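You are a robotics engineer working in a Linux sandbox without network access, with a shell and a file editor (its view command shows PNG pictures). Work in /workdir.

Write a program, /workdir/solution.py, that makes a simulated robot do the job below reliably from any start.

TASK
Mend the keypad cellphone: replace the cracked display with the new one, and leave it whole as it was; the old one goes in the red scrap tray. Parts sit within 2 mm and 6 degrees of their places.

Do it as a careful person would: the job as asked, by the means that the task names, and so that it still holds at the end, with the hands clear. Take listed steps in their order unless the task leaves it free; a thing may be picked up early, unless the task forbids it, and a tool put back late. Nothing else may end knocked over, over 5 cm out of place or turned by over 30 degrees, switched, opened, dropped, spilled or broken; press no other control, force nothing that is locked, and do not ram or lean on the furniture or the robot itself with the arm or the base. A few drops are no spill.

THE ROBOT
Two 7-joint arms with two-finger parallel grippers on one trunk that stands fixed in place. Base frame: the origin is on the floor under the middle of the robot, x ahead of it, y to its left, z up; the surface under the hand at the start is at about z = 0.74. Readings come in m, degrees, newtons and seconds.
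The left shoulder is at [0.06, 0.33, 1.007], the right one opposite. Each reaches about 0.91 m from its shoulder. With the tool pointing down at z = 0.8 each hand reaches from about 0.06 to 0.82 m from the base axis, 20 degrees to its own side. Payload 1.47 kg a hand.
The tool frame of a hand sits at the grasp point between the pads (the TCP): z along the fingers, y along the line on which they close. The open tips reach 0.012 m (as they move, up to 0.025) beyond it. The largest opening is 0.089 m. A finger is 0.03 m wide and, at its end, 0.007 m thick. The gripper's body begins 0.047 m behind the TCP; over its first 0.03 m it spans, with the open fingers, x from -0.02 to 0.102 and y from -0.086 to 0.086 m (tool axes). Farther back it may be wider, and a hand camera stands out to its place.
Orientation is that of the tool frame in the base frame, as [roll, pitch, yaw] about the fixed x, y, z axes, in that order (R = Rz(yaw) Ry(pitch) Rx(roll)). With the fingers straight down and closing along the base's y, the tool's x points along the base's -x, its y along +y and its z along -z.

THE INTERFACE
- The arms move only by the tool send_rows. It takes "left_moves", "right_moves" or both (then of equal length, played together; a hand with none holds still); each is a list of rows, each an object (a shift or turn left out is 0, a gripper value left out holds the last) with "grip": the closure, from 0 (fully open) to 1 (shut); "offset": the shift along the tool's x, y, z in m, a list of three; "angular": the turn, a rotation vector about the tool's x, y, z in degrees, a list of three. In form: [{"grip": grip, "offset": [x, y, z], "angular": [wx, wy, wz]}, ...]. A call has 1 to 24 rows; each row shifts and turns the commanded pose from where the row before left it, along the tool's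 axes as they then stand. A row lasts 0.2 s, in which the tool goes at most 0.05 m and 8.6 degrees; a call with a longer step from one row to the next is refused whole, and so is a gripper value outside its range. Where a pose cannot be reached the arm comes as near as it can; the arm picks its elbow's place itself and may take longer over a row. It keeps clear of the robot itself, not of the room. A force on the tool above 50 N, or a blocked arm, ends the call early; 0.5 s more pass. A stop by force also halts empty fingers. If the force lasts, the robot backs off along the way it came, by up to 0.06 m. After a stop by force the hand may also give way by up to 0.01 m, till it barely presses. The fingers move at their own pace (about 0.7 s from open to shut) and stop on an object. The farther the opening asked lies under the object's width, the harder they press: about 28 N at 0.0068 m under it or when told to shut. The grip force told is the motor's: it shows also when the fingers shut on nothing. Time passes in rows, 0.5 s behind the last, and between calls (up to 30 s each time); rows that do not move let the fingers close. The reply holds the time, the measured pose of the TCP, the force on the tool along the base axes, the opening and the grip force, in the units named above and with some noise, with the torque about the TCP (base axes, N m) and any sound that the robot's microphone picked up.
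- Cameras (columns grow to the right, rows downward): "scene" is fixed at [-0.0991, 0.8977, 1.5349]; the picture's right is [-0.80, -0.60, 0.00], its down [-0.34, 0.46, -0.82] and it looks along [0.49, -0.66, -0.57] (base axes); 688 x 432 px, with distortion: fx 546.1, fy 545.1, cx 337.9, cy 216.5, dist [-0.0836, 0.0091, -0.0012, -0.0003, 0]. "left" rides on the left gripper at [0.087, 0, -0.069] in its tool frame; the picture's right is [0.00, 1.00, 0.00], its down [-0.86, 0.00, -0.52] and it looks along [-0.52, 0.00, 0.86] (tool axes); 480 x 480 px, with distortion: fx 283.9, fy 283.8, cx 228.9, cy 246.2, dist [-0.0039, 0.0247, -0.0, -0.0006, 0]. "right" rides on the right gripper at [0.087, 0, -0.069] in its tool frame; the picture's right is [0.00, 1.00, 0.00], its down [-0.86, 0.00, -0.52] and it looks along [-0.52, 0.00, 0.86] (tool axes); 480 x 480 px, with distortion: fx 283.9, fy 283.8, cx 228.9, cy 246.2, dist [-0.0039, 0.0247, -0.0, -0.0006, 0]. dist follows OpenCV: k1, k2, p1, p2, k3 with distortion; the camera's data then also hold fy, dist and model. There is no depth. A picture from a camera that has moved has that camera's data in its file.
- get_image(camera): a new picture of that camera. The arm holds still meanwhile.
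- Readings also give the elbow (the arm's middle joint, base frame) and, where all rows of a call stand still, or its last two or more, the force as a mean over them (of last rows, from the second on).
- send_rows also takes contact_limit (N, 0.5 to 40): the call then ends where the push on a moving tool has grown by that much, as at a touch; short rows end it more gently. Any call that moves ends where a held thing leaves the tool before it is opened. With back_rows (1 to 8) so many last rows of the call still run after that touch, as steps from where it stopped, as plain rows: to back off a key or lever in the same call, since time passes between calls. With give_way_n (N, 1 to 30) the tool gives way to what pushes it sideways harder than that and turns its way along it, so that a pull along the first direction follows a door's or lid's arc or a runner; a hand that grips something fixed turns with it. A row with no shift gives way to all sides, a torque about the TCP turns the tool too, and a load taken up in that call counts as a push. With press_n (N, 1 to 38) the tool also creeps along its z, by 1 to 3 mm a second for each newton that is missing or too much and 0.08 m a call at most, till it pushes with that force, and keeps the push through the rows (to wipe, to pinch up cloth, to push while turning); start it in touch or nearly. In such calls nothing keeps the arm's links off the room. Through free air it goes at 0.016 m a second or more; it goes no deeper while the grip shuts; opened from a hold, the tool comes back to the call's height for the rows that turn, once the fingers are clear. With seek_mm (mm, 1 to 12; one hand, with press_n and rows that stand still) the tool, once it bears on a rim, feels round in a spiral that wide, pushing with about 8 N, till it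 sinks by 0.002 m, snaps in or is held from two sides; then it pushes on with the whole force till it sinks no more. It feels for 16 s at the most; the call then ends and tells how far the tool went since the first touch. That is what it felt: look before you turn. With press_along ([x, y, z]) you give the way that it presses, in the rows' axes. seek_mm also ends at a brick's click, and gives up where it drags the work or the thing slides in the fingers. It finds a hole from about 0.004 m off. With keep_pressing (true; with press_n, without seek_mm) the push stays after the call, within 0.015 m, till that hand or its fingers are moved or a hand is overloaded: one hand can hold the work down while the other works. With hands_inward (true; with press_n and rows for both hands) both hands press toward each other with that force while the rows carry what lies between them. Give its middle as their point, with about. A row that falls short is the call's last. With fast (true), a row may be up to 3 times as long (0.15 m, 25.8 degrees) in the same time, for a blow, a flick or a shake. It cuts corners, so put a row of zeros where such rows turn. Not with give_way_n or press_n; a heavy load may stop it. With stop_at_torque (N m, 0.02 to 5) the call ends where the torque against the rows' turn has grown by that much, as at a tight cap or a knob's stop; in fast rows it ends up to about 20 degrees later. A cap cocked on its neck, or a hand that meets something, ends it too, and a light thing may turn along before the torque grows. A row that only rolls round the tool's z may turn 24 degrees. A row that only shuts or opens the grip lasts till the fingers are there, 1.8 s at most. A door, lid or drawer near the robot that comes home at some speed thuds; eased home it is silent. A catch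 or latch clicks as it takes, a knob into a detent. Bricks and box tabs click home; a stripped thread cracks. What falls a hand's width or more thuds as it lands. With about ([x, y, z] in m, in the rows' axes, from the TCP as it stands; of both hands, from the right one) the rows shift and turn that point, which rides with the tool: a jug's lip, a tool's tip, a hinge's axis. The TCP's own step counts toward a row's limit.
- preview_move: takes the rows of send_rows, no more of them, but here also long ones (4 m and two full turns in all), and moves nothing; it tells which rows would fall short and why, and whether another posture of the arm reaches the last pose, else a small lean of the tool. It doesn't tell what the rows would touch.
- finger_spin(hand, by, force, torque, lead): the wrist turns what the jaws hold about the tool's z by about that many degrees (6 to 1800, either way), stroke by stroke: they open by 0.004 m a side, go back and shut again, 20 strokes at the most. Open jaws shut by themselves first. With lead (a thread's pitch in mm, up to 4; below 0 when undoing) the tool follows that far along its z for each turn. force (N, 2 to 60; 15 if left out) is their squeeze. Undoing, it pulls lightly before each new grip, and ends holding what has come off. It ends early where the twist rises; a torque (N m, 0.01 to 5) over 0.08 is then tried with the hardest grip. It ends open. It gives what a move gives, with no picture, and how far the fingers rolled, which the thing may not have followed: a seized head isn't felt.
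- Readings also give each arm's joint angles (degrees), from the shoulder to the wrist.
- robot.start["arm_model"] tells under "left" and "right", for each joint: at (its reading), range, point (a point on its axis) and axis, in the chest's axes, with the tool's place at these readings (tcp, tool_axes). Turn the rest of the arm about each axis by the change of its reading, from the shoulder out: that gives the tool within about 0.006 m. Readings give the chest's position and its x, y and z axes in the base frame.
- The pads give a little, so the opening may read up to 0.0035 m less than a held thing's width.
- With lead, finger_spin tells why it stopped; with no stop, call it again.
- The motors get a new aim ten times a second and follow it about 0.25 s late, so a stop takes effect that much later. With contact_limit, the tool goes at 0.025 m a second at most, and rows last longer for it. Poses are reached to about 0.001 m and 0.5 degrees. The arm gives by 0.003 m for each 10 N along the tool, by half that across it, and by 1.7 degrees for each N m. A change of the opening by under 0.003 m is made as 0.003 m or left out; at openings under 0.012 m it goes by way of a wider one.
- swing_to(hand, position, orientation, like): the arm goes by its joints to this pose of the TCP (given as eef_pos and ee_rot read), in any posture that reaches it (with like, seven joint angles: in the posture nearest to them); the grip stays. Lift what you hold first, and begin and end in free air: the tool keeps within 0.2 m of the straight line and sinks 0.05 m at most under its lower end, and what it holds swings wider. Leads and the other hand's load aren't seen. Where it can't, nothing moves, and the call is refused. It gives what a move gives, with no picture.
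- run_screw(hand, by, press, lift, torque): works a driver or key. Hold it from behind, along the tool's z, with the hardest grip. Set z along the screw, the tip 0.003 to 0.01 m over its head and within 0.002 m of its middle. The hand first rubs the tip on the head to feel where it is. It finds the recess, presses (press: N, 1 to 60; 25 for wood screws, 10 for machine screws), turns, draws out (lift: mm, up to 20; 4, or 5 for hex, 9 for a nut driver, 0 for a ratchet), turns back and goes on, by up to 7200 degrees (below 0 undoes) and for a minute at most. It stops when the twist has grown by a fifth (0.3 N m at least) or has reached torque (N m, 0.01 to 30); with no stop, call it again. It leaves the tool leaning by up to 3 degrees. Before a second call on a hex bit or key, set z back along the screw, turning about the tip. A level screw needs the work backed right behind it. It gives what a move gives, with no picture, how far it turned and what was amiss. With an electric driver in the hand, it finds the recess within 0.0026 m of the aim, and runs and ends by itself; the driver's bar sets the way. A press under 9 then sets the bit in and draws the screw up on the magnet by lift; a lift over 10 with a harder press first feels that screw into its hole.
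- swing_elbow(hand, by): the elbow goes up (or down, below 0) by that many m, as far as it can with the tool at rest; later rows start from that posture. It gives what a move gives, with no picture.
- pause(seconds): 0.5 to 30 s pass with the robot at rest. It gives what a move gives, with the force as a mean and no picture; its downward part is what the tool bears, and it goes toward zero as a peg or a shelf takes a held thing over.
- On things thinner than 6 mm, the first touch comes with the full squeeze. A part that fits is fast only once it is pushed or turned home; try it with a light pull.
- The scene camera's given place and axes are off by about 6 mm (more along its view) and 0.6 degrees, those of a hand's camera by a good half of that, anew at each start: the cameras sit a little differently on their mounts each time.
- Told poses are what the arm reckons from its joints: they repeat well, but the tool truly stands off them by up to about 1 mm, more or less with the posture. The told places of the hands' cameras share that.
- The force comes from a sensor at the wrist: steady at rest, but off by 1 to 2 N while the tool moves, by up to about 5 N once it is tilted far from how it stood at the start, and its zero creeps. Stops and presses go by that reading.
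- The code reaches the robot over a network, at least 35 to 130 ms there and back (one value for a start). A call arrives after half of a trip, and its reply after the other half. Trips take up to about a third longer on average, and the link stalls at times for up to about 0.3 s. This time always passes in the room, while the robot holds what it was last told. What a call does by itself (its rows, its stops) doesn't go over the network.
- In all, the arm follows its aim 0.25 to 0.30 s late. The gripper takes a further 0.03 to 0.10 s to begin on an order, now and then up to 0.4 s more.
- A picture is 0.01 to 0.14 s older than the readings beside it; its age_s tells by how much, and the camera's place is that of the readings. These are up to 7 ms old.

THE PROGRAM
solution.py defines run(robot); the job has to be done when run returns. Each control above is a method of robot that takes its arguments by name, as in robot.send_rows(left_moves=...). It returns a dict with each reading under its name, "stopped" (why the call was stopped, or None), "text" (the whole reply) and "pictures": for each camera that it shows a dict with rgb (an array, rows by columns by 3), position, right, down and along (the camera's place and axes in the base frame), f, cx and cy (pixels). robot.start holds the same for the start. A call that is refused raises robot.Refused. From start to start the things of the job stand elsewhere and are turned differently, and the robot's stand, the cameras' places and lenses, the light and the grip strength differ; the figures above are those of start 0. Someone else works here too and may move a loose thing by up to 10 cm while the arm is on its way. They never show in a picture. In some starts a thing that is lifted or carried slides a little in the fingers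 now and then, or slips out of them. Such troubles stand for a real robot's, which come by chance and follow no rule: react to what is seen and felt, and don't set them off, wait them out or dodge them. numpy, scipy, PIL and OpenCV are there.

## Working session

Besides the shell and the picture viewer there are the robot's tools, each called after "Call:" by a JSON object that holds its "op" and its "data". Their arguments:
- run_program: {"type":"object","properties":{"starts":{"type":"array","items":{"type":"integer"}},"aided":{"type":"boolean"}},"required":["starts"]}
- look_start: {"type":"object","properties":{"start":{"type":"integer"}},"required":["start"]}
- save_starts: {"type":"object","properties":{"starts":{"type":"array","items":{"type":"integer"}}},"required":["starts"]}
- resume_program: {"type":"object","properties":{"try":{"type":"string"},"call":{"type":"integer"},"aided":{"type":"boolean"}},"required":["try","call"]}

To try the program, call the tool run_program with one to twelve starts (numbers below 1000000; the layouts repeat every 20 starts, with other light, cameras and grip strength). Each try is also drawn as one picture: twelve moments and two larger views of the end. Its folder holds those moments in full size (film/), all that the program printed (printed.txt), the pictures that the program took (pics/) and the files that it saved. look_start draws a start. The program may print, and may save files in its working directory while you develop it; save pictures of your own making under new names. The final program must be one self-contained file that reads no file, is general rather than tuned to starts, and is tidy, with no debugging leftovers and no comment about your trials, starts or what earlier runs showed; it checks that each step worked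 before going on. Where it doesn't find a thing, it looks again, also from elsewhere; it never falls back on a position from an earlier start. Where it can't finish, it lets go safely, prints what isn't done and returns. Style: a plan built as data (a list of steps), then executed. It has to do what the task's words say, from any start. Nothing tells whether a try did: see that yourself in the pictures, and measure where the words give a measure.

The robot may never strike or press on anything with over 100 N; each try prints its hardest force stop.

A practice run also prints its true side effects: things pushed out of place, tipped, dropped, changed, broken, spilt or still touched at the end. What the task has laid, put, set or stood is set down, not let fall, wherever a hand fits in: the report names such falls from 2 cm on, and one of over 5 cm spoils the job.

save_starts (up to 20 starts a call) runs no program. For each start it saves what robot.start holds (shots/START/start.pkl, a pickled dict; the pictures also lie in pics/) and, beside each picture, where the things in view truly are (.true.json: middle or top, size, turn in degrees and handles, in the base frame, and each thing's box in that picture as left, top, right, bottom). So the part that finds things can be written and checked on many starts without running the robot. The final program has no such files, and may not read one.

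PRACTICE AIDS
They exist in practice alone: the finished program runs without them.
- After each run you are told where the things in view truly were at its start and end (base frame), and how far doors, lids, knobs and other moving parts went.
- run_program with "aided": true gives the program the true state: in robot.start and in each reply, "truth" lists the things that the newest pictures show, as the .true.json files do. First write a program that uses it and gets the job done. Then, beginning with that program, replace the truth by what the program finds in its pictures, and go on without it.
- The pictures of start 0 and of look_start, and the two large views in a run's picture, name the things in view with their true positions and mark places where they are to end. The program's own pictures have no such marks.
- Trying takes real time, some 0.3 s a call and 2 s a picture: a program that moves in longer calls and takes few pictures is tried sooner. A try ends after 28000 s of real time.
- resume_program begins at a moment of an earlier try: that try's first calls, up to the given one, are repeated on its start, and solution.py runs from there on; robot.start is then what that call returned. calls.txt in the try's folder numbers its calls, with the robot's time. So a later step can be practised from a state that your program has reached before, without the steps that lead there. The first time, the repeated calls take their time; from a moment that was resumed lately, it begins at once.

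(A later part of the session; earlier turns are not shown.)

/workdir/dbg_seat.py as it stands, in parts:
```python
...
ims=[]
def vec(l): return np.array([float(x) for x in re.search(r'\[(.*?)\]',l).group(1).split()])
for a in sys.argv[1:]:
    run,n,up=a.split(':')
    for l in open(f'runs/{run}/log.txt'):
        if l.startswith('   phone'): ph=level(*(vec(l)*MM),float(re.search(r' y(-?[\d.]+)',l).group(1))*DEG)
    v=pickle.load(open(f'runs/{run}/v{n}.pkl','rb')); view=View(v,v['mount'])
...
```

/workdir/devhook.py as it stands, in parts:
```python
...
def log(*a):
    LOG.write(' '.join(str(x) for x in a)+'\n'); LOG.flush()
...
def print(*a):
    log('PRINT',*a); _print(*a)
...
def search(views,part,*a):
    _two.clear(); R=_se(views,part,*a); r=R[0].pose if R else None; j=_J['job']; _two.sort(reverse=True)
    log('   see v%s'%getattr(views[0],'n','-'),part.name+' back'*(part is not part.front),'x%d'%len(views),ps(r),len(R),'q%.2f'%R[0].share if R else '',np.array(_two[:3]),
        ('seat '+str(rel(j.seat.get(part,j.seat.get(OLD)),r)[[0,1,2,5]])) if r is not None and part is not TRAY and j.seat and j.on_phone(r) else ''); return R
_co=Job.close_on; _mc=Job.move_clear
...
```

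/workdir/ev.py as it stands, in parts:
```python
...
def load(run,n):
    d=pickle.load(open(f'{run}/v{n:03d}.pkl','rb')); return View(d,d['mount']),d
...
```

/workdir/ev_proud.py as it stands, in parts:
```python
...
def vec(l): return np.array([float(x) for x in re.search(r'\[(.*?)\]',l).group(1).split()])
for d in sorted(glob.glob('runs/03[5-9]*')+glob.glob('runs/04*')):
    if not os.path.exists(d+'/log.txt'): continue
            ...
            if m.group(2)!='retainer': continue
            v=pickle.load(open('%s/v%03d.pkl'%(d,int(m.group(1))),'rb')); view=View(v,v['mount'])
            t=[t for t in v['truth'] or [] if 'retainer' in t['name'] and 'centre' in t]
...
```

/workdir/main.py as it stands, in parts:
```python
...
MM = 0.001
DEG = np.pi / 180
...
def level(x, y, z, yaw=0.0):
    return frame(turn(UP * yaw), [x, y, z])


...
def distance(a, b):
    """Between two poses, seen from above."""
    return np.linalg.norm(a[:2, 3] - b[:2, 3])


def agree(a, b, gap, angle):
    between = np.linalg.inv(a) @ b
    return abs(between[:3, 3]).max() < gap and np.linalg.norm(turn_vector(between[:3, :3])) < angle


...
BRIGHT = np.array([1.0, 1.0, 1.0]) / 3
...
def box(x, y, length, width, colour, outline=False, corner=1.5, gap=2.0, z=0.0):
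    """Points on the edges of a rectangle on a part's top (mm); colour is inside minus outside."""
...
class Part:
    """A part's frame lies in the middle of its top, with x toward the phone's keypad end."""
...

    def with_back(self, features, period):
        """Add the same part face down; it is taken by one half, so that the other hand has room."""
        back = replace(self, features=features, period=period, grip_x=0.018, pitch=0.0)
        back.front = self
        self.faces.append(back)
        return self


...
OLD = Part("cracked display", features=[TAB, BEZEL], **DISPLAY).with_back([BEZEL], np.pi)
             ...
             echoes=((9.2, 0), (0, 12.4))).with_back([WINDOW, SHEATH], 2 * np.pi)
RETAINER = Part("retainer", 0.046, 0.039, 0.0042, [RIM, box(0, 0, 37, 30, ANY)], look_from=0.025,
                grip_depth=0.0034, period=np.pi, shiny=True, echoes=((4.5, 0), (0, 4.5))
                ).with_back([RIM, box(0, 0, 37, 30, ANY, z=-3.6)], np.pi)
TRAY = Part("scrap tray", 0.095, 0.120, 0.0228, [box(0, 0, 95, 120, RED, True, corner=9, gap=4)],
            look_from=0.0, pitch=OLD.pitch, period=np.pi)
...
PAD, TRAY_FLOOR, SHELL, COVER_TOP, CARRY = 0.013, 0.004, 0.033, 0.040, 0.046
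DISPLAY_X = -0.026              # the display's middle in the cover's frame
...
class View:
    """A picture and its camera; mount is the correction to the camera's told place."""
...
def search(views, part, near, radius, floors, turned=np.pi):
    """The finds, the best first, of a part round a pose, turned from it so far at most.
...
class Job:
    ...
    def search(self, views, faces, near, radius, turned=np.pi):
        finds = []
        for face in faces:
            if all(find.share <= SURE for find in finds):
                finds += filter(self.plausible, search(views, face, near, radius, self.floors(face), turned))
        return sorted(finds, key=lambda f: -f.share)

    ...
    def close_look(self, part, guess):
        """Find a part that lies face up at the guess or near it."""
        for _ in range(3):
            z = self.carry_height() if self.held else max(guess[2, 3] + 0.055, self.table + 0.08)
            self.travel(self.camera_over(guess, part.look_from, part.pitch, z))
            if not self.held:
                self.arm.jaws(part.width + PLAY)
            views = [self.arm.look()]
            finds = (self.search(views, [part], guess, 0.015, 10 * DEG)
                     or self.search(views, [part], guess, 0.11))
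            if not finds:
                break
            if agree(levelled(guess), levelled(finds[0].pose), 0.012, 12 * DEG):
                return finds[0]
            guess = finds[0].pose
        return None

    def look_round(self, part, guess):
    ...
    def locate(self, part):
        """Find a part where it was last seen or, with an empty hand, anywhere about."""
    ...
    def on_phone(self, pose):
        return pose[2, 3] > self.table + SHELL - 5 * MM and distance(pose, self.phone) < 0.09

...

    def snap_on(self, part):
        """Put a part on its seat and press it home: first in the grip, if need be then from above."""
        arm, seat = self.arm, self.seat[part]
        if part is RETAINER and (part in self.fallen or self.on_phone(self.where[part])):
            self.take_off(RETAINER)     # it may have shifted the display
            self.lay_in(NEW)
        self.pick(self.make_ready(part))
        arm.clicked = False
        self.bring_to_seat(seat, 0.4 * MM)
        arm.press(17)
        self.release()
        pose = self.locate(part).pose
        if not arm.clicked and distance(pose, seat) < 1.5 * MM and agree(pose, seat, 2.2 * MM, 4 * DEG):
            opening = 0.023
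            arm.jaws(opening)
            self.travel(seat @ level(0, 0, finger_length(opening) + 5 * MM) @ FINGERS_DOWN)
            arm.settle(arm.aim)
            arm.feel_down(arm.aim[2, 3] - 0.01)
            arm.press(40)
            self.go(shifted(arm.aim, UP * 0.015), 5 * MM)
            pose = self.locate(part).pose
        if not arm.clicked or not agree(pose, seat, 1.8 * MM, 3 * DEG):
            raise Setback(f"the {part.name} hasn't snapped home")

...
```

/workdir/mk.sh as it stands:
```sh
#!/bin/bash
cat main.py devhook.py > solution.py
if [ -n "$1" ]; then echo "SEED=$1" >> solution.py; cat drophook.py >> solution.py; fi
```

View /workdir/my/m.png

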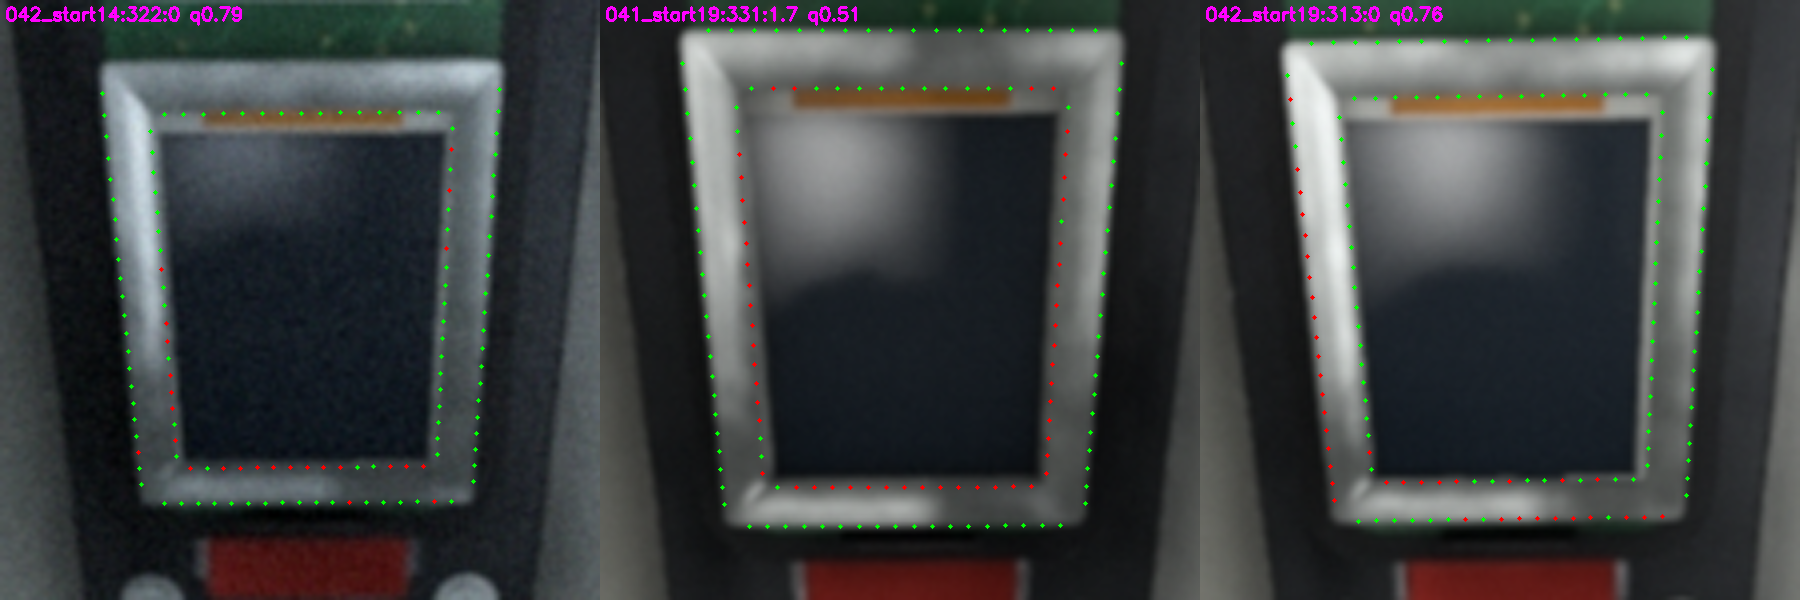

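```bash
cd /workdir && cat > ev_rim.py <<'EOF'
import pickle,glob,re,numpy as np,os,sys
from main import *
np.set_printoptions(precision=2,suppress=True,linewidth=200)
def vec(l): return np.array([float(x) for x in re.search(r'\[(.*?)\]',l).group(1).split()])
S=[]
for d in sorted(glob.glob('runs/03[1-9]*')+glob.glob('runs/04*')):
    if not os.path.exists(d+'/log.txt'): continue
    g=None; first=True; ph=None
    for l in open(d+'/log.txt'):
        if l.startswith('   phone'): ph=level(*(vec(l)*MM),float(re.search(r' y(-?[\d.]+)',l).group(1))*DEG); table=ph[2,3]-COVER_TOP
        if l.startswith('STEP take off the retainer') and first: g='first'; first=False
        if l.startswith('   press'): g=l.split()[2]
        m=re.match(r'   see v(\d+) (\w+)( display)?',l)
        if m and g and ph is not None:
            cl=g; g=None
            if m.group(2)!='retainer': continue
            v=pickle.load(open('%s/v%03d.pkl'%(d,int(m.group(1))),'rb')); view=View(v,v['mount'])
            t=[t for t in v['truth'] or [] if 'retainer' in t['name'] and 'centre' in t]
            c=[t for t in v['truth'] or [] if 'cracked' in t['name'] and 'centre' in t]
            S.append((cl,d[5:],view,ph@level(DISPLAY_X,0,SHELL+RETAINER.height-COVER_TOP),table,t))
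def variant(L,W):
    p=replace(RETAINER,features=[box(0,0,L,W,BRIGHT,outline=True,corner=2.5)]); p.front=RETAINER; return p
for name,P in (('full',RETAINER),('45.8',variant(45.8,38.8)),('46',variant(46,39)),('46.1',variant(46.1,39.1))):
    for kind in ('first','False','True'):
        Q=[];E=[];odd=[]
        for cl,d,view,seat,table,t in S:
            if cl!=kind: continue
            f=search([view],P,seat,0.015,[table,table+PAD,table+SHELL],10*DEG)
            if not f: odd.append(d+' None'); continue
            e=(np.linalg.inv(seat)@f[0].pose)[:3,3]*1000
            if np.hypot(*e[:2])>1.5: odd.append('%s %s q%.2f'%(d,e,f[0].share)); continue
            Q.append(f[0].share); E.append(e)
        E=np.array(E); print(name,kind,len(Q),'q',np.percentile(Q,[0,10,50]),'mean',E.mean(0),'sd',E.std(0),'z',E[:,2].min().round(1),E[:,2].max().round(1),odd)
EOF
time python3 ev_rim.py
```

```text
full first 50 q [0.83 0.9  0.95] mean [-0.44 -0.04  0.09] sd [0.16 0.3  0.03] z -0.0 0.1 []
full False 27 q [0.64 0.66 0.78] mean [-0.13  0.13  1.52] sd [0.3  0.37 0.9 ] z -0.1 2.7 ['036_start18 None', '037_start4 [2.56 0.5  2.83] q0.86', '037_start4 None', '041_start14 None', '041_start19 [-4.83  1.75  3.86] q0.71', '041_start19 None', '041_start2 None', '041_start5 [-7.09 -0.    2.93] q0.79']
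full True 38 q [0.71 0.75 0.89] mean [-0.43 -0.06  0.18] sd [0.2  0.3  0.33] z -0.0 1.5 ['042_start14 None']
45.8 first 50 q [0.95 0.97 1.  ] mean [-0.46 -0.06  0.1 ] sd [0.18 0.3  0.03] z 0.0 0.1 []
45.8 False 31 q [0.87 0.87 0.88] mean [-0.04  0.02  2.07] sd [0.24 0.41 0.48] z 0.1 2.8 ['037_start4 [2.6  0.38 2.98] q0.88', '037_start4 None', '041_start19 [-4.26  1.54  4.53] q0.88', '041_start5 [-6.73 -0.04  3.04] q0.88']
45.8 True 39 q [0.88 0.99 1.  ] mean [-0.45 -0.07  0.14] sd [0.24 0.31 0.22] z 0.0 1.5 []
46 first 50 q [1. 1. 1.] mean [-0.51 -0.06  0.02] sd [0.16 0.3  0.05] z -0.1 0.1 []
46 False 31 q [0.87 0.88 0.88] mean [-0.17  0.03  1.23] sd [0.24 0.4  0.73] z 0.1 2.2 ['037_start4 [2.49 0.4  2.39] q0.88', '037_start4 None', '041_start19 [-4.42  1.55  3.94] q0.87', '041_start5 [-6.9  -0.06  2.42] q0.88']
46 True 39 q [1. 1. 1.] mean [-0.5  -0.07  0.03] sd [0.21 0.31 0.05] z -0.1 0.1 []
46.1 first 50 q [1. 1. 1.] mean [-0.53 -0.06 -0.03] sd [0.16 0.3  0.05] z -0.1 0.1 []
46.1 False 31 q [0.87 0.88 0.94] mean [-0.31  0.03  0.63] sd [0.28 0.4  0.66] z 0.1 1.8 ['037_start4 [2.44 0.41 2.09] q0.88', '037_start4 None', '041_start19 [-4.5   1.55  3.65] q0.87', '041_start5 [-6.99 -0.06  2.11] q0.88']
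46.1 True 39 q [1. 1. 1.] mean [-0.52 -0.07 -0.02] sd [0.21 0.31 0.05] z -0.1 0.1 []
real	3m0.925s
user	3m0.444s
sys	0m0.604s
```

```bash
cd /workdir && cp main.py main_v7.py && cat > edit12.py <<'EOF'
s = open('main.py').read()
def rep(a, b, n=1):
    global s
    assert s.count(a) == n, (s.count(a), a)
    s = s.replace(a, b)
rep('''    def with_back(self, features, period):
        """Add the same part face down; it is taken by one half, so that the other hand has room."""
        back = replace(self, features=features, period=period, grip_x=0.018, pitch=0.0)
        back.front = self
        self.faces.append(back)
        return self
''','''    def seen_as(self, features, **changes):
        """Another model of the same part."""
        other = replace(self, features=features, **changes)
        other.front = self
        return other

    def with_back(self, features, period):
        """Add the part face down; it is then taken by one half, so that the other hand has room."""
        self.faces.append(self.seen_as(features, period=period, grip_x=0.018, pitch=0.0))
        return self
''')
rep('''TRAY = Part("scrap tray"''','''# On the phone the display's bezel blends with the retainer's inner edge, so its outline alone counts.
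ON_PHONE = {RETAINER: RETAINER.seen_as([box(0, 0, 46, 39, BRIGHT, outline=True, corner=2.5)])}
TRAY = Part("scrap tray"''')
rep('''            finds = (self.search(views, [part], guess, 0.015, 10 * DEG)
''','''            model = ON_PHONE.get(part, part) if self.on_phone(guess) else part
            finds = (self.search(views, [model], guess, 0.015, 10 * DEG)
''')
rep('''                return finds[0]
            guess = finds[0].pose
        return None
''','''                return finds[0]._replace(face=part)
            guess = finds[0].pose
        return None
''')
rep('''    def snap_on(self, part):''','''    def sits_square(self, part):
        """Whether a part is seen on its seat, snapped home or not."""
        pose, seat = self.locate(part).pose, self.seat[part]
        return distance(pose, seat) < 1.5 * MM and agree(pose, seat, 3 * MM, 3.5 * DEG)

    def snap_on(self, part):''')
rep('''        pose = self.locate(part).pose
        if not arm.clicked and distance(pose, seat) < 1.5 * MM and agree(pose, seat, 2.2 * MM, 4 * DEG):
''','''        if not arm.clicked and self.sits_square(part):
''')
rep('''            pose = self.locate(part).pose
        if not arm.clicked or not agree(pose, seat, 1.8 * MM, 3 * DEG):
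''','''        if not self.sits_square(part) or not arm.clicked:
''')
open('main.py','w').write(s)
s=open('devhook.py').read()
rep("part.name+' back'*(part is not part.front)","part.name+' back'*(part in part.front.faces[1:])")
rep("j.seat.get(part,j.seat.get(OLD))","j.seat.get(part.front,j.seat.get(OLD))")
open('devhook.py','w').write(s)
EOF
python3 edit12.py && ./mk.sh && python3 -c "import main" && awk 'length>100' main.py | wc -l && awk 'length>110' main.py | wc -l
```

```text
54
8
```

Call:
{"op": "run_program", "data": {"starts": [19,14,2,18,3,7], "aided": true}}

```text
start 19: the program ran to its end; ended at 426 s after 307 calls; force stops 0; side effects: none; picture: runs/043_start19/film.png
truly, at the start (base frame, m): new display middle [0.328, 0.165, 0.755], turned -99.0 degrees; steel display retainer middle [0.458, -0.007, 0.775], turned -90.0 degrees; blue keypad cover middle [0.458, -0.033, 0.777], turned -90.0 degrees; cracked display middle [0.458, -0.007, 0.775], turned -90.0 degrees; red scrap tray top [0.463, -0.201, 0.744], turned -90.0 degrees; screen spray bottle middle [0.473, 0.28, 0.797], turned -90.0 degrees; small parts board middle [0.399, 0.154, 0.746], turned -99.0 degrees; black spray nozzle middle [0.393, 0.285, 0.748], turned 90.0 degrees; teal spray cap middle [0.328, 0.282, 0.758], turned 90.0 degrees; red scrap tray middle [0.463, -0.201, 0.752], turned -90.0 degrees; keypad cellphone leaflet middle [0.719, -0.037, 0.873], turned -85.0 degrees
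truly, at the end (base frame, m): new display middle [0.458, -0.007, 0.775], turned -90.0 degrees; steel display retainer middle [0.458, -0.007, 0.775], turned -90.0 degrees; blue keypad cover middle [0.458, -0.033, 0.777], turned -90.0 degrees; cracked display middle [0.463, -0.201, 0.746], turned -90.0 degrees; red scrap tray top [0.463, -0.201, 0.744], turned -90.0 degrees; small parts board middle [0.399, 0.154, 0.746], turned -99.0 degrees; red scrap tray middle [0.463, -0.201, 0.752], turned -90.0 degrees; keypad cellphone leaflet middle [0.719, -0.037, 0.873], turned -85.0 degrees; screen spray bottle middle [0.473, 0.28, 0.797], turned -90.0 degrees; black spray nozzle middle [0.393, 0.285, 0.748], turned 90.0 degrees
The phone is mended.

start 14: the program ran to its end; ended at 375 s after 291 calls; force stops 0; side effects: none; picture: runs/043_start14/film.png
truly, at the start (base frame, m): new display middle [0.313, 0.22, 0.755], turned -74.0 degrees; steel display retainer middle [0.408, 0.093, 0.775], turned -90.0 degrees; blue keypad cover middle [0.408, 0.067, 0.777], turned -90.0 degrees; cracked display middle [0.408, 0.093, 0.775], turned -90.0 degrees; red scrap tray top [0.413, -0.101, 0.744], turned -90.0 degrees; red scrap tray middle [0.413, -0.101, 0.752], turned -90.0 degrees; screen spray bottle middle [0.423, 0.38, 0.797], turned -90.0 degrees; small parts board middle [0.383, 0.241, 0.746], turned -74.0 degrees; keypad cellphone leaflet middle [0.688, 0.097, 0.873], turned -96.0 degrees; black spray nozzle middle [0.343, 0.385, 0.748], turned 90.0 degrees; teal spray cap middle [0.278, 0.382, 0.758], turned 90.0 degrees
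truly, at the end (base frame, m): new display middle [0.408, 0.093, 0.775], turned -90.0 degrees; steel display retainer middle [0.408, 0.093, 0.775], turned -90.0 degrees; blue keypad cover middle [0.408, 0.067, 0.777], turned -90.0 degrees; cracked display middle [0.413, -0.1, 0.746], turned -90.0 degrees; red scrap tray top [0.413, -0.101, 0.744], turned -90.0 degrees; small parts board middle [0.383, 0.241, 0.746], turned -74.0 degrees; red scrap tray middle [0.413, -0.101, 0.752], turned -90.0 degrees; keypad cellphone leaflet middle [0.688, 0.097, 0.873], turned -96.0 degrees; screen spray bottle middle [0.423, 0.38, 0.797], turned -90.0 degrees; black spray nozzle middle [0.343, 0.385, 0.748], turned 90.0 degrees; teal spray cap middle [0.278, 0.382, 0.758], turned 90.0 degrees
The phone is mended.

start 2: the program ran to its end; ended at 379 s after 285 calls; force stops 0; side effects: none; picture: runs/043_start2/film.png
truly, at the start (base frame, m): new display middle [0.639, 0.175, 0.755], turned -133.0 degrees; steel display retainer middle [0.602, -0.046, 0.775], turned -135.0 degrees; blue keypad cover middle [0.583, -0.064, 0.777], turned -135.0 degrees; cracked display middle [0.602, -0.046, 0.775], turned -135.0 degrees; red scrap tray top [0.468, -0.187, 0.744], turned -135.0 degrees; red scrap tray middle [0.468, -0.187, 0.752], turned -135.0 degrees; small parts board middle [0.691, 0.126, 0.746], turned -133.0 degrees; teal spray cap middle [0.714, 0.25, 0.758], turned 45.0 degrees; keypad cellphone leaflet middle [0.761, -0.265, 0.873], turned -142.0 degrees; black spray nozzle middle [0.762, 0.206, 0.748], turned 45.0 degrees
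truly, at the end (base frame, m): new display middle [0.602, -0.046, 0.775], turned -135.0 degrees; steel display retainer middle [0.602, -0.046, 0.775], turned -135.0 degrees; blue keypad cover middle [0.583, -0.064, 0.777], turned -135.0 degrees; cracked display middle [0.469, -0.186, 0.746], turned -135.0 degrees; red scrap tray top [0.468, -0.187, 0.744], turned -135.0 degrees; small parts board middle [0.691, 0.126, 0.746], turned -133.0 degrees; red scrap tray middle [0.468, -0.187, 0.752], turned -135.0 degrees; keypad cellphone leaflet middle [0.761, -0.265, 0.873], turned -142.0 degrees; screen spray bottle middle [0.815, 0.146, 0.797], turned -135.0 degrees; black spray nozzle middle [0.762, 0.206, 0.748], turned 45.0 degrees; teal spray cap middle [0.714, 0.25, 0.758], turned 45.0 degrees
The phone is mended.

start 18: the program ran to its end; ended at 410 s after 307 calls; force stops 0; side effects: none; picture: runs/043_start18/film.png
truly, at the start (base frame, m): new display middle [0.354, 0.112, 0.755], turned -88.0 degrees; steel display retainer middle [0.458, -0.007, 0.775], turned -90.0 degrees; blue keypad cover middle [0.458, -0.033, 0.777], turned -90.0 degrees; cracked display middle [0.458, -0.007, 0.775], turned -90.0 degrees; red scrap tray top [0.463, -0.201, 0.744], turned -90.0 degrees; small parts board middle [0.426, 0.114, 0.746], turned -88.0 degrees; screen spray bottle middle [0.473, 0.28, 0.797], turned -90.0 degrees; red scrap tray middle [0.463, -0.201, 0.752], turned -90.0 degrees; teal spray cap middle [0.328, 0.282, 0.758], turned 90.0 degrees; black spray nozzle middle [0.393, 0.285, 0.748], turned 90.0 degrees; keypad cellphone leaflet middle [0.714, 0.004, 0.873], turned -89.0 degrees
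truly, at the end (base frame, m): new display middle [0.458, -0.007, 0.775], turned -90.0 degrees; steel display retainer middle [0.458, -0.007, 0.775], turned -90.0 degrees; blue keypad cover middle [0.458, -0.033, 0.777], turned -90.0 degrees; cracked display middle [0.462, -0.201, 0.746], turned -90.0 degrees; red scrap tray top [0.463, -0.201, 0.744], turned -90.0 degrees; small parts board middle [0.426, 0.114, 0.746], turned -88.0 degrees; keypad cellphone leaflet middle [0.714, 0.004, 0.873], turned -89.0 degrees; red scrap tray middle [0.463, -0.201, 0.752], turned -90.0 degrees; screen spray bottle middle [0.473, 0.28, 0.797], turned -90.0 degrees; black spray nozzle middle [0.393, 0.285, 0.748], turned 90.0 degrees; teal spray cap middle [0.328, 0.282, 0.758], turned 90.0 degrees
The phone is mended.

start 3: the program ran to its end; ended at 366 s after 280 calls; force stops 0; side effects: none; picture: runs/043_start3/film.png
truly, at the start (base frame, m): new display middle [0.354, 0.187, 0.755], turned -93.0 degrees; steel display retainer middle [0.408, 0.043, 0.775], turned -90.0 degrees; blue keypad cover middle [0.408, 0.017, 0.777], turned -90.0 degrees; cracked display middle [0.408, 0.043, 0.775], turned -90.0 degrees; red scrap tray top [0.413, -0.151, 0.744], turned -90.0 degrees; screen spray bottle middle [0.423, 0.33, 0.797], turned -90.0 degrees; small parts board middle [0.425, 0.183, 0.746], turned -93.0 degrees; red scrap tray middle [0.413, -0.151, 0.752], turned -90.0 degrees; black spray nozzle middle [0.343, 0.335, 0.748], turned 90.0 degrees; teal spray cap middle [0.278, 0.332, 0.758], turned 90.0 degrees; keypad cellphone leaflet middle [0.664, 0.081, 0.873], turned -92.0 degrees
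truly, at the end (base frame, m): new display middle [0.408, 0.043, 0.775], turned -90.0 degrees; steel display retainer middle [0.408, 0.043, 0.775], turned -90.0 degrees; blue keypad cover middle [0.408, 0.017, 0.777], turned -90.0 degrees; cracked display middle [0.413, -0.151, 0.746], turned -90.0 degrees; red scrap tray top [0.413, -0.151, 0.744], turned -90.0 degrees; small parts board middle [0.425, 0.183, 0.746], turned -93.0 degrees; keypad cellphone leaflet middle [0.664, 0.081, 0.873], turned -92.0 degrees; red scrap tray middle [0.413, -0.151, 0.752], turned -90.0 degrees; screen spray bottle middle [0.423, 0.33, 0.797], turned -90.0 degrees; black spray nozzle middle [0.343, 0.335, 0.748], turned 90.0 degrees; teal spray cap middle [0.278, 0.332, 0.758], turned 90.0 degrees
The phone is mended.

start 7: the program ran to its end; ended at 445 s after 306 calls; force stops 0; side effects: none; picture: runs/043_start7/film.png
truly, at the start (base frame, m): new display middle [0.392, 0.274, 0.755], turned -97.0 degrees; steel display retainer middle [0.458, 0.093, 0.775], turned -90.0 degrees; blue keypad cover middle [0.458, 0.067, 0.777], turned -90.0 degrees; cracked display middle [0.458, 0.093, 0.775], turned -90.0 degrees; red scrap tray top [0.463, -0.101, 0.744], turned -90.0 degrees; red scrap tray middle [0.463, -0.101, 0.752], turned -90.0 degrees; screen spray bottle middle [0.473, 0.38, 0.797], turned -90.0 degrees; teal spray cap middle [0.328, 0.382, 0.758], turned 90.0 degrees; black spray nozzle middle [0.393, 0.385, 0.748], turned 90.0 degrees; small parts board middle [0.463, 0.266, 0.746], turned -97.0 degrees; keypad cellphone leaflet middle [0.708, 0.115, 0.873], turned -88.0 degrees
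truly, at the end (base frame, m): new display middle [0.458, 0.093, 0.775], turned -90.0 degrees; steel display retainer middle [0.458, 0.093, 0.775], turned -90.0 degrees; blue keypad cover middle [0.458, 0.067, 0.777], turned -90.0 degrees; cracked display middle [0.462, -0.102, 0.746], turned -90.0 degrees; red scrap tray top [0.463, -0.101, 0.744], turned -90.0 degrees; small parts board middle [0.463, 0.266, 0.746], turned -97.0 degrees; keypad cellphone leaflet middle [0.708, 0.115, 0.873], turned -88.0 degrees; red scrap tray middle [0.463, -0.101, 0.752], turned -90.0 degrees; screen spray bottle middle [0.473, 0.38, 0.797], turned -90.0 degrees; black spray nozzle middle [0.393, 0.385, 0.748], turned 90.0 degrees; teal spray cap middle [0.328, 0.382, 0.758], turned 90.0 degrees
take off the cover: the cover slipped out of the fingers
The phone is mended.
```

```bash
cd /workdir && cp main.py main_v8.py; python3 -m pyflakes main.py 2>&1 | head -3; python3 -m black --version 2>&1 | head -1; awk 'length>100{printf "%d(%d):%s\n",NR,length,$0}' main.py; ls my | grep -i leaf; ls *.md *.txt 2>/dev/null
```

```text
python3.13: No module named pyflakes
python3.13: No module named black
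168(102):# On the phone the display's bezel blends with the retainer's inner edge, so its outline alone counts.
235(102):        """The picture laid on a plane (columns along its x, rows along its y), and what it covers."""
260(102):        left, middle, right, steps = response[:, :-2], response[:, 1:-1], response[:, 2:], steps[1:-1]
311(105):    slopes = [cv2.Sobel(image, cv2.CV_32F, *d, scale=1 / 8) * valid[..., None] for d in ((1, 0), (0, 1))]
327(111):        for out, along, (x, y), kind, weight in zip(edges["out"], ahead - at, corners, kinds.ravel(), weights):
333(102):                responses[key] = strength * np.clip(5 * (cosine if signed else abs(cosine)) - 4, 0, 1)
383(104):    pose, share = fit(views, part, at_height(levelled(guess), top), STANDING if part is TRAY else LYING)
418(102):    """Guesses for a part that stands with an edge or a corner on the floor and leans on something."""
419(106):    for (x, y), angle in product(((1, 0), (0, 1), (0.7, 0.7), (0.7, -0.7)), np.array([16, 32, 56]) * DEG):
420(104):        rise = (x * part.width + abs(y) * part.length) / 2 * np.sin(angle) + part.height * np.cos(angle)
422(107):            rotations = [turn(UP * yaw) @ turn([x * a, y * a, 0]) for yaw in yaws for a in (angle, -angle)]
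423(107):            yield from rough_matches(view, part, np.array([*near[:2, 3], floor + rise]), radius, rotations)
435(109):        views[0], part, np.array([*near[:2, 3], floor + part.height]), radius, [turn(UP * y) for y in yaws])]
438(101):    if len(views) > 1 and not any(f.share > SURE and looks_right(views, part, f.pose) for f in fits):
439(111):        guesses = [guess for view in views[:2] for guess in leaning(view, part, near, radius, floors[0], yaws)]
442(111):    fits = [improved(f, floors) for f in sorted(fits, key=lambda f: -f.share)[:4] if f.share > worth_improving]
448(102):            finds.append(find._replace(pose=find.pose @ level(0, 0, 0, wrap(off, part.period) - off)))
453(101):    """The camera's mount and the cover's pose, at its given height, that fit all sightings of it."""
477(107):        rough = np.hypot(*(cv2.Sobel(image, cv2.CV_32F, *d, scale=1 / 8) for d in ((1, 0), (0, 1)))).max(2)
508(103):# Many moves can wind an arm up: its first joint then passes this angle, or its elbow sinks under this.
529(105):    fingers = [(x, side * ((span + play) / 2 + out), finger_length(span) - back) for out, back in profile
531(104):    return np.array(fingers + [(x, y, -0.047) for x in (0.06, 0.08, 0.102) for y in (-0.025, 0, 0.025)])
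557(101):        self.wound_up = abs(joints[0]) > SHOULDER_WOUND or reply[self.hand + "_elbow"][2] < ELBOW_LOW
582(113):        if abs(spin[2]) > 45 * DEG and abs(self.roll + spin[2]) > self.roll_limit > abs(self.roll + long_way[2]):
612(104):            if not self.move(frame(self.aim[:3, :3] @ turn(0.6 * spin), self.aim[:3, 3] + 0.6 * shift)):
627(102):        """Push straight down, harder and harder till a catch clicks or the limit is met; ease off."""
631(107):        while not self.clicked and self.force[2] - idle[2] < limit and self.aim[2, 3] > start[2, 3] - 0.03:
670(104):        """The tool's pose, leaned about its fingertips where the wrist would be too near or too far."""
675(105):            if WRIST_NEAR < distance(leaned @ level(0, 0, -WRIST_BEHIND_TCP), self.shoulder) < WRIST_FAR:
683(102):# Where the camera stands round a fallen part, along the phone and across it: one set after the other.
753(102):        """Up, across and down: a part is carried low, an empty hand passes over what stands about."""
805(109):                finds += filter(self.plausible, search(views, face, near, radius, self.floors(face), turned))
809(102):        """No part lies inside the table or the phone, and a display in the tray isn't the new one."""
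846(104):            centre, z = level(*guess[:3, 3], heading(self.phone)), self.table + 0.07 + 0.6 * part.length
848(111):            views = list(filter(None, (self.look_from(self.camera_over(s, 0, 14 * DEG, z)) for s in stations)))
859(103):        """Look for a part from higher up, from several sides; yields each pose that seems to be it."""
860(104):        for x, y, yaw in ((0.09, 0, 0), (0.2, 0, 0), (0.09, -0.1, -25), (0.09, 0.08, 25), (-0.04, 0, 0),
862(101):            centre = level(*near[:3, 3], heading(self.phone)) @ level(x - 0.09, y * self.far_side, 0)
863(101):            station = self.camera_over(centre @ level(0, 0, 0, yaw * DEG), 0.09, 0, self.table + 0.2)
886(101):        """A picture of the table on the robot's side of the phone, from over this x of the phone."""
895(103):        wish = apply(self.phone, np.array([0.05 if part is COVER else -0.04, -0.1 * self.far_side, 0]))
908(101):        """The heights under points of the table, the holder, the tray and the parts but this one."""
959(102):                held = MM * np.sum((abs(x) < FINGER_HALF_WIDTH) & (z < finger_length(span)) & (z > 0))
969(106):        grip, _ = max(self.grips(part, pose), key=lambda g: g[1] - self.failures(g[0]), default=(None, 0))
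990(111):        grip = level(-back.grip_x, 0, finger_length(part.width) - part.height - 1.5 * MM, np.pi) @ FINGERS_DOWN
1085(105):        usual = max([steady_share] + [s for pose, s in fits if agree(pose, expected, 2.5 * MM, 4 * DEG)])
1099(102):        """From carrying height, feel down to where the tool should meet the ground under its part."""
1159(112):                for find in search([View(self.robot.start["pictures"][arm.hand])], COVER, middle, 0.25, floors):
1161(108):        for x, y in ((0.45, -0.12), (0.45, 0.05), (0.45, -0.25), (0.55, -0.12), (0.35, -0.12), (0.45, 0.2)):
1173(111):        for x, yaw, height in ((0, 0, 0.16), (0, -50, 0.07), (0, 40, 0.07), (0, 0, 0.045), (-0.035, 0, 0.055)):
1178(109):            pose, share = max((fit([view], COVER, g, ANYHOW) for g in [cover, *guesses]), key=lambda f: f[1])
1197(101):            self.seat[part] = self.where[part] = cover @ level(x, 0, SHELL + part.height - COVER_TOP)
1206(103):                     for find in self.search([view], [part], self.phone @ level(x - 0.14, 0, 0), 0.25)]
1265(102):        """Put a part on its seat and press it home: first in the grip, if need be then from above."""
```

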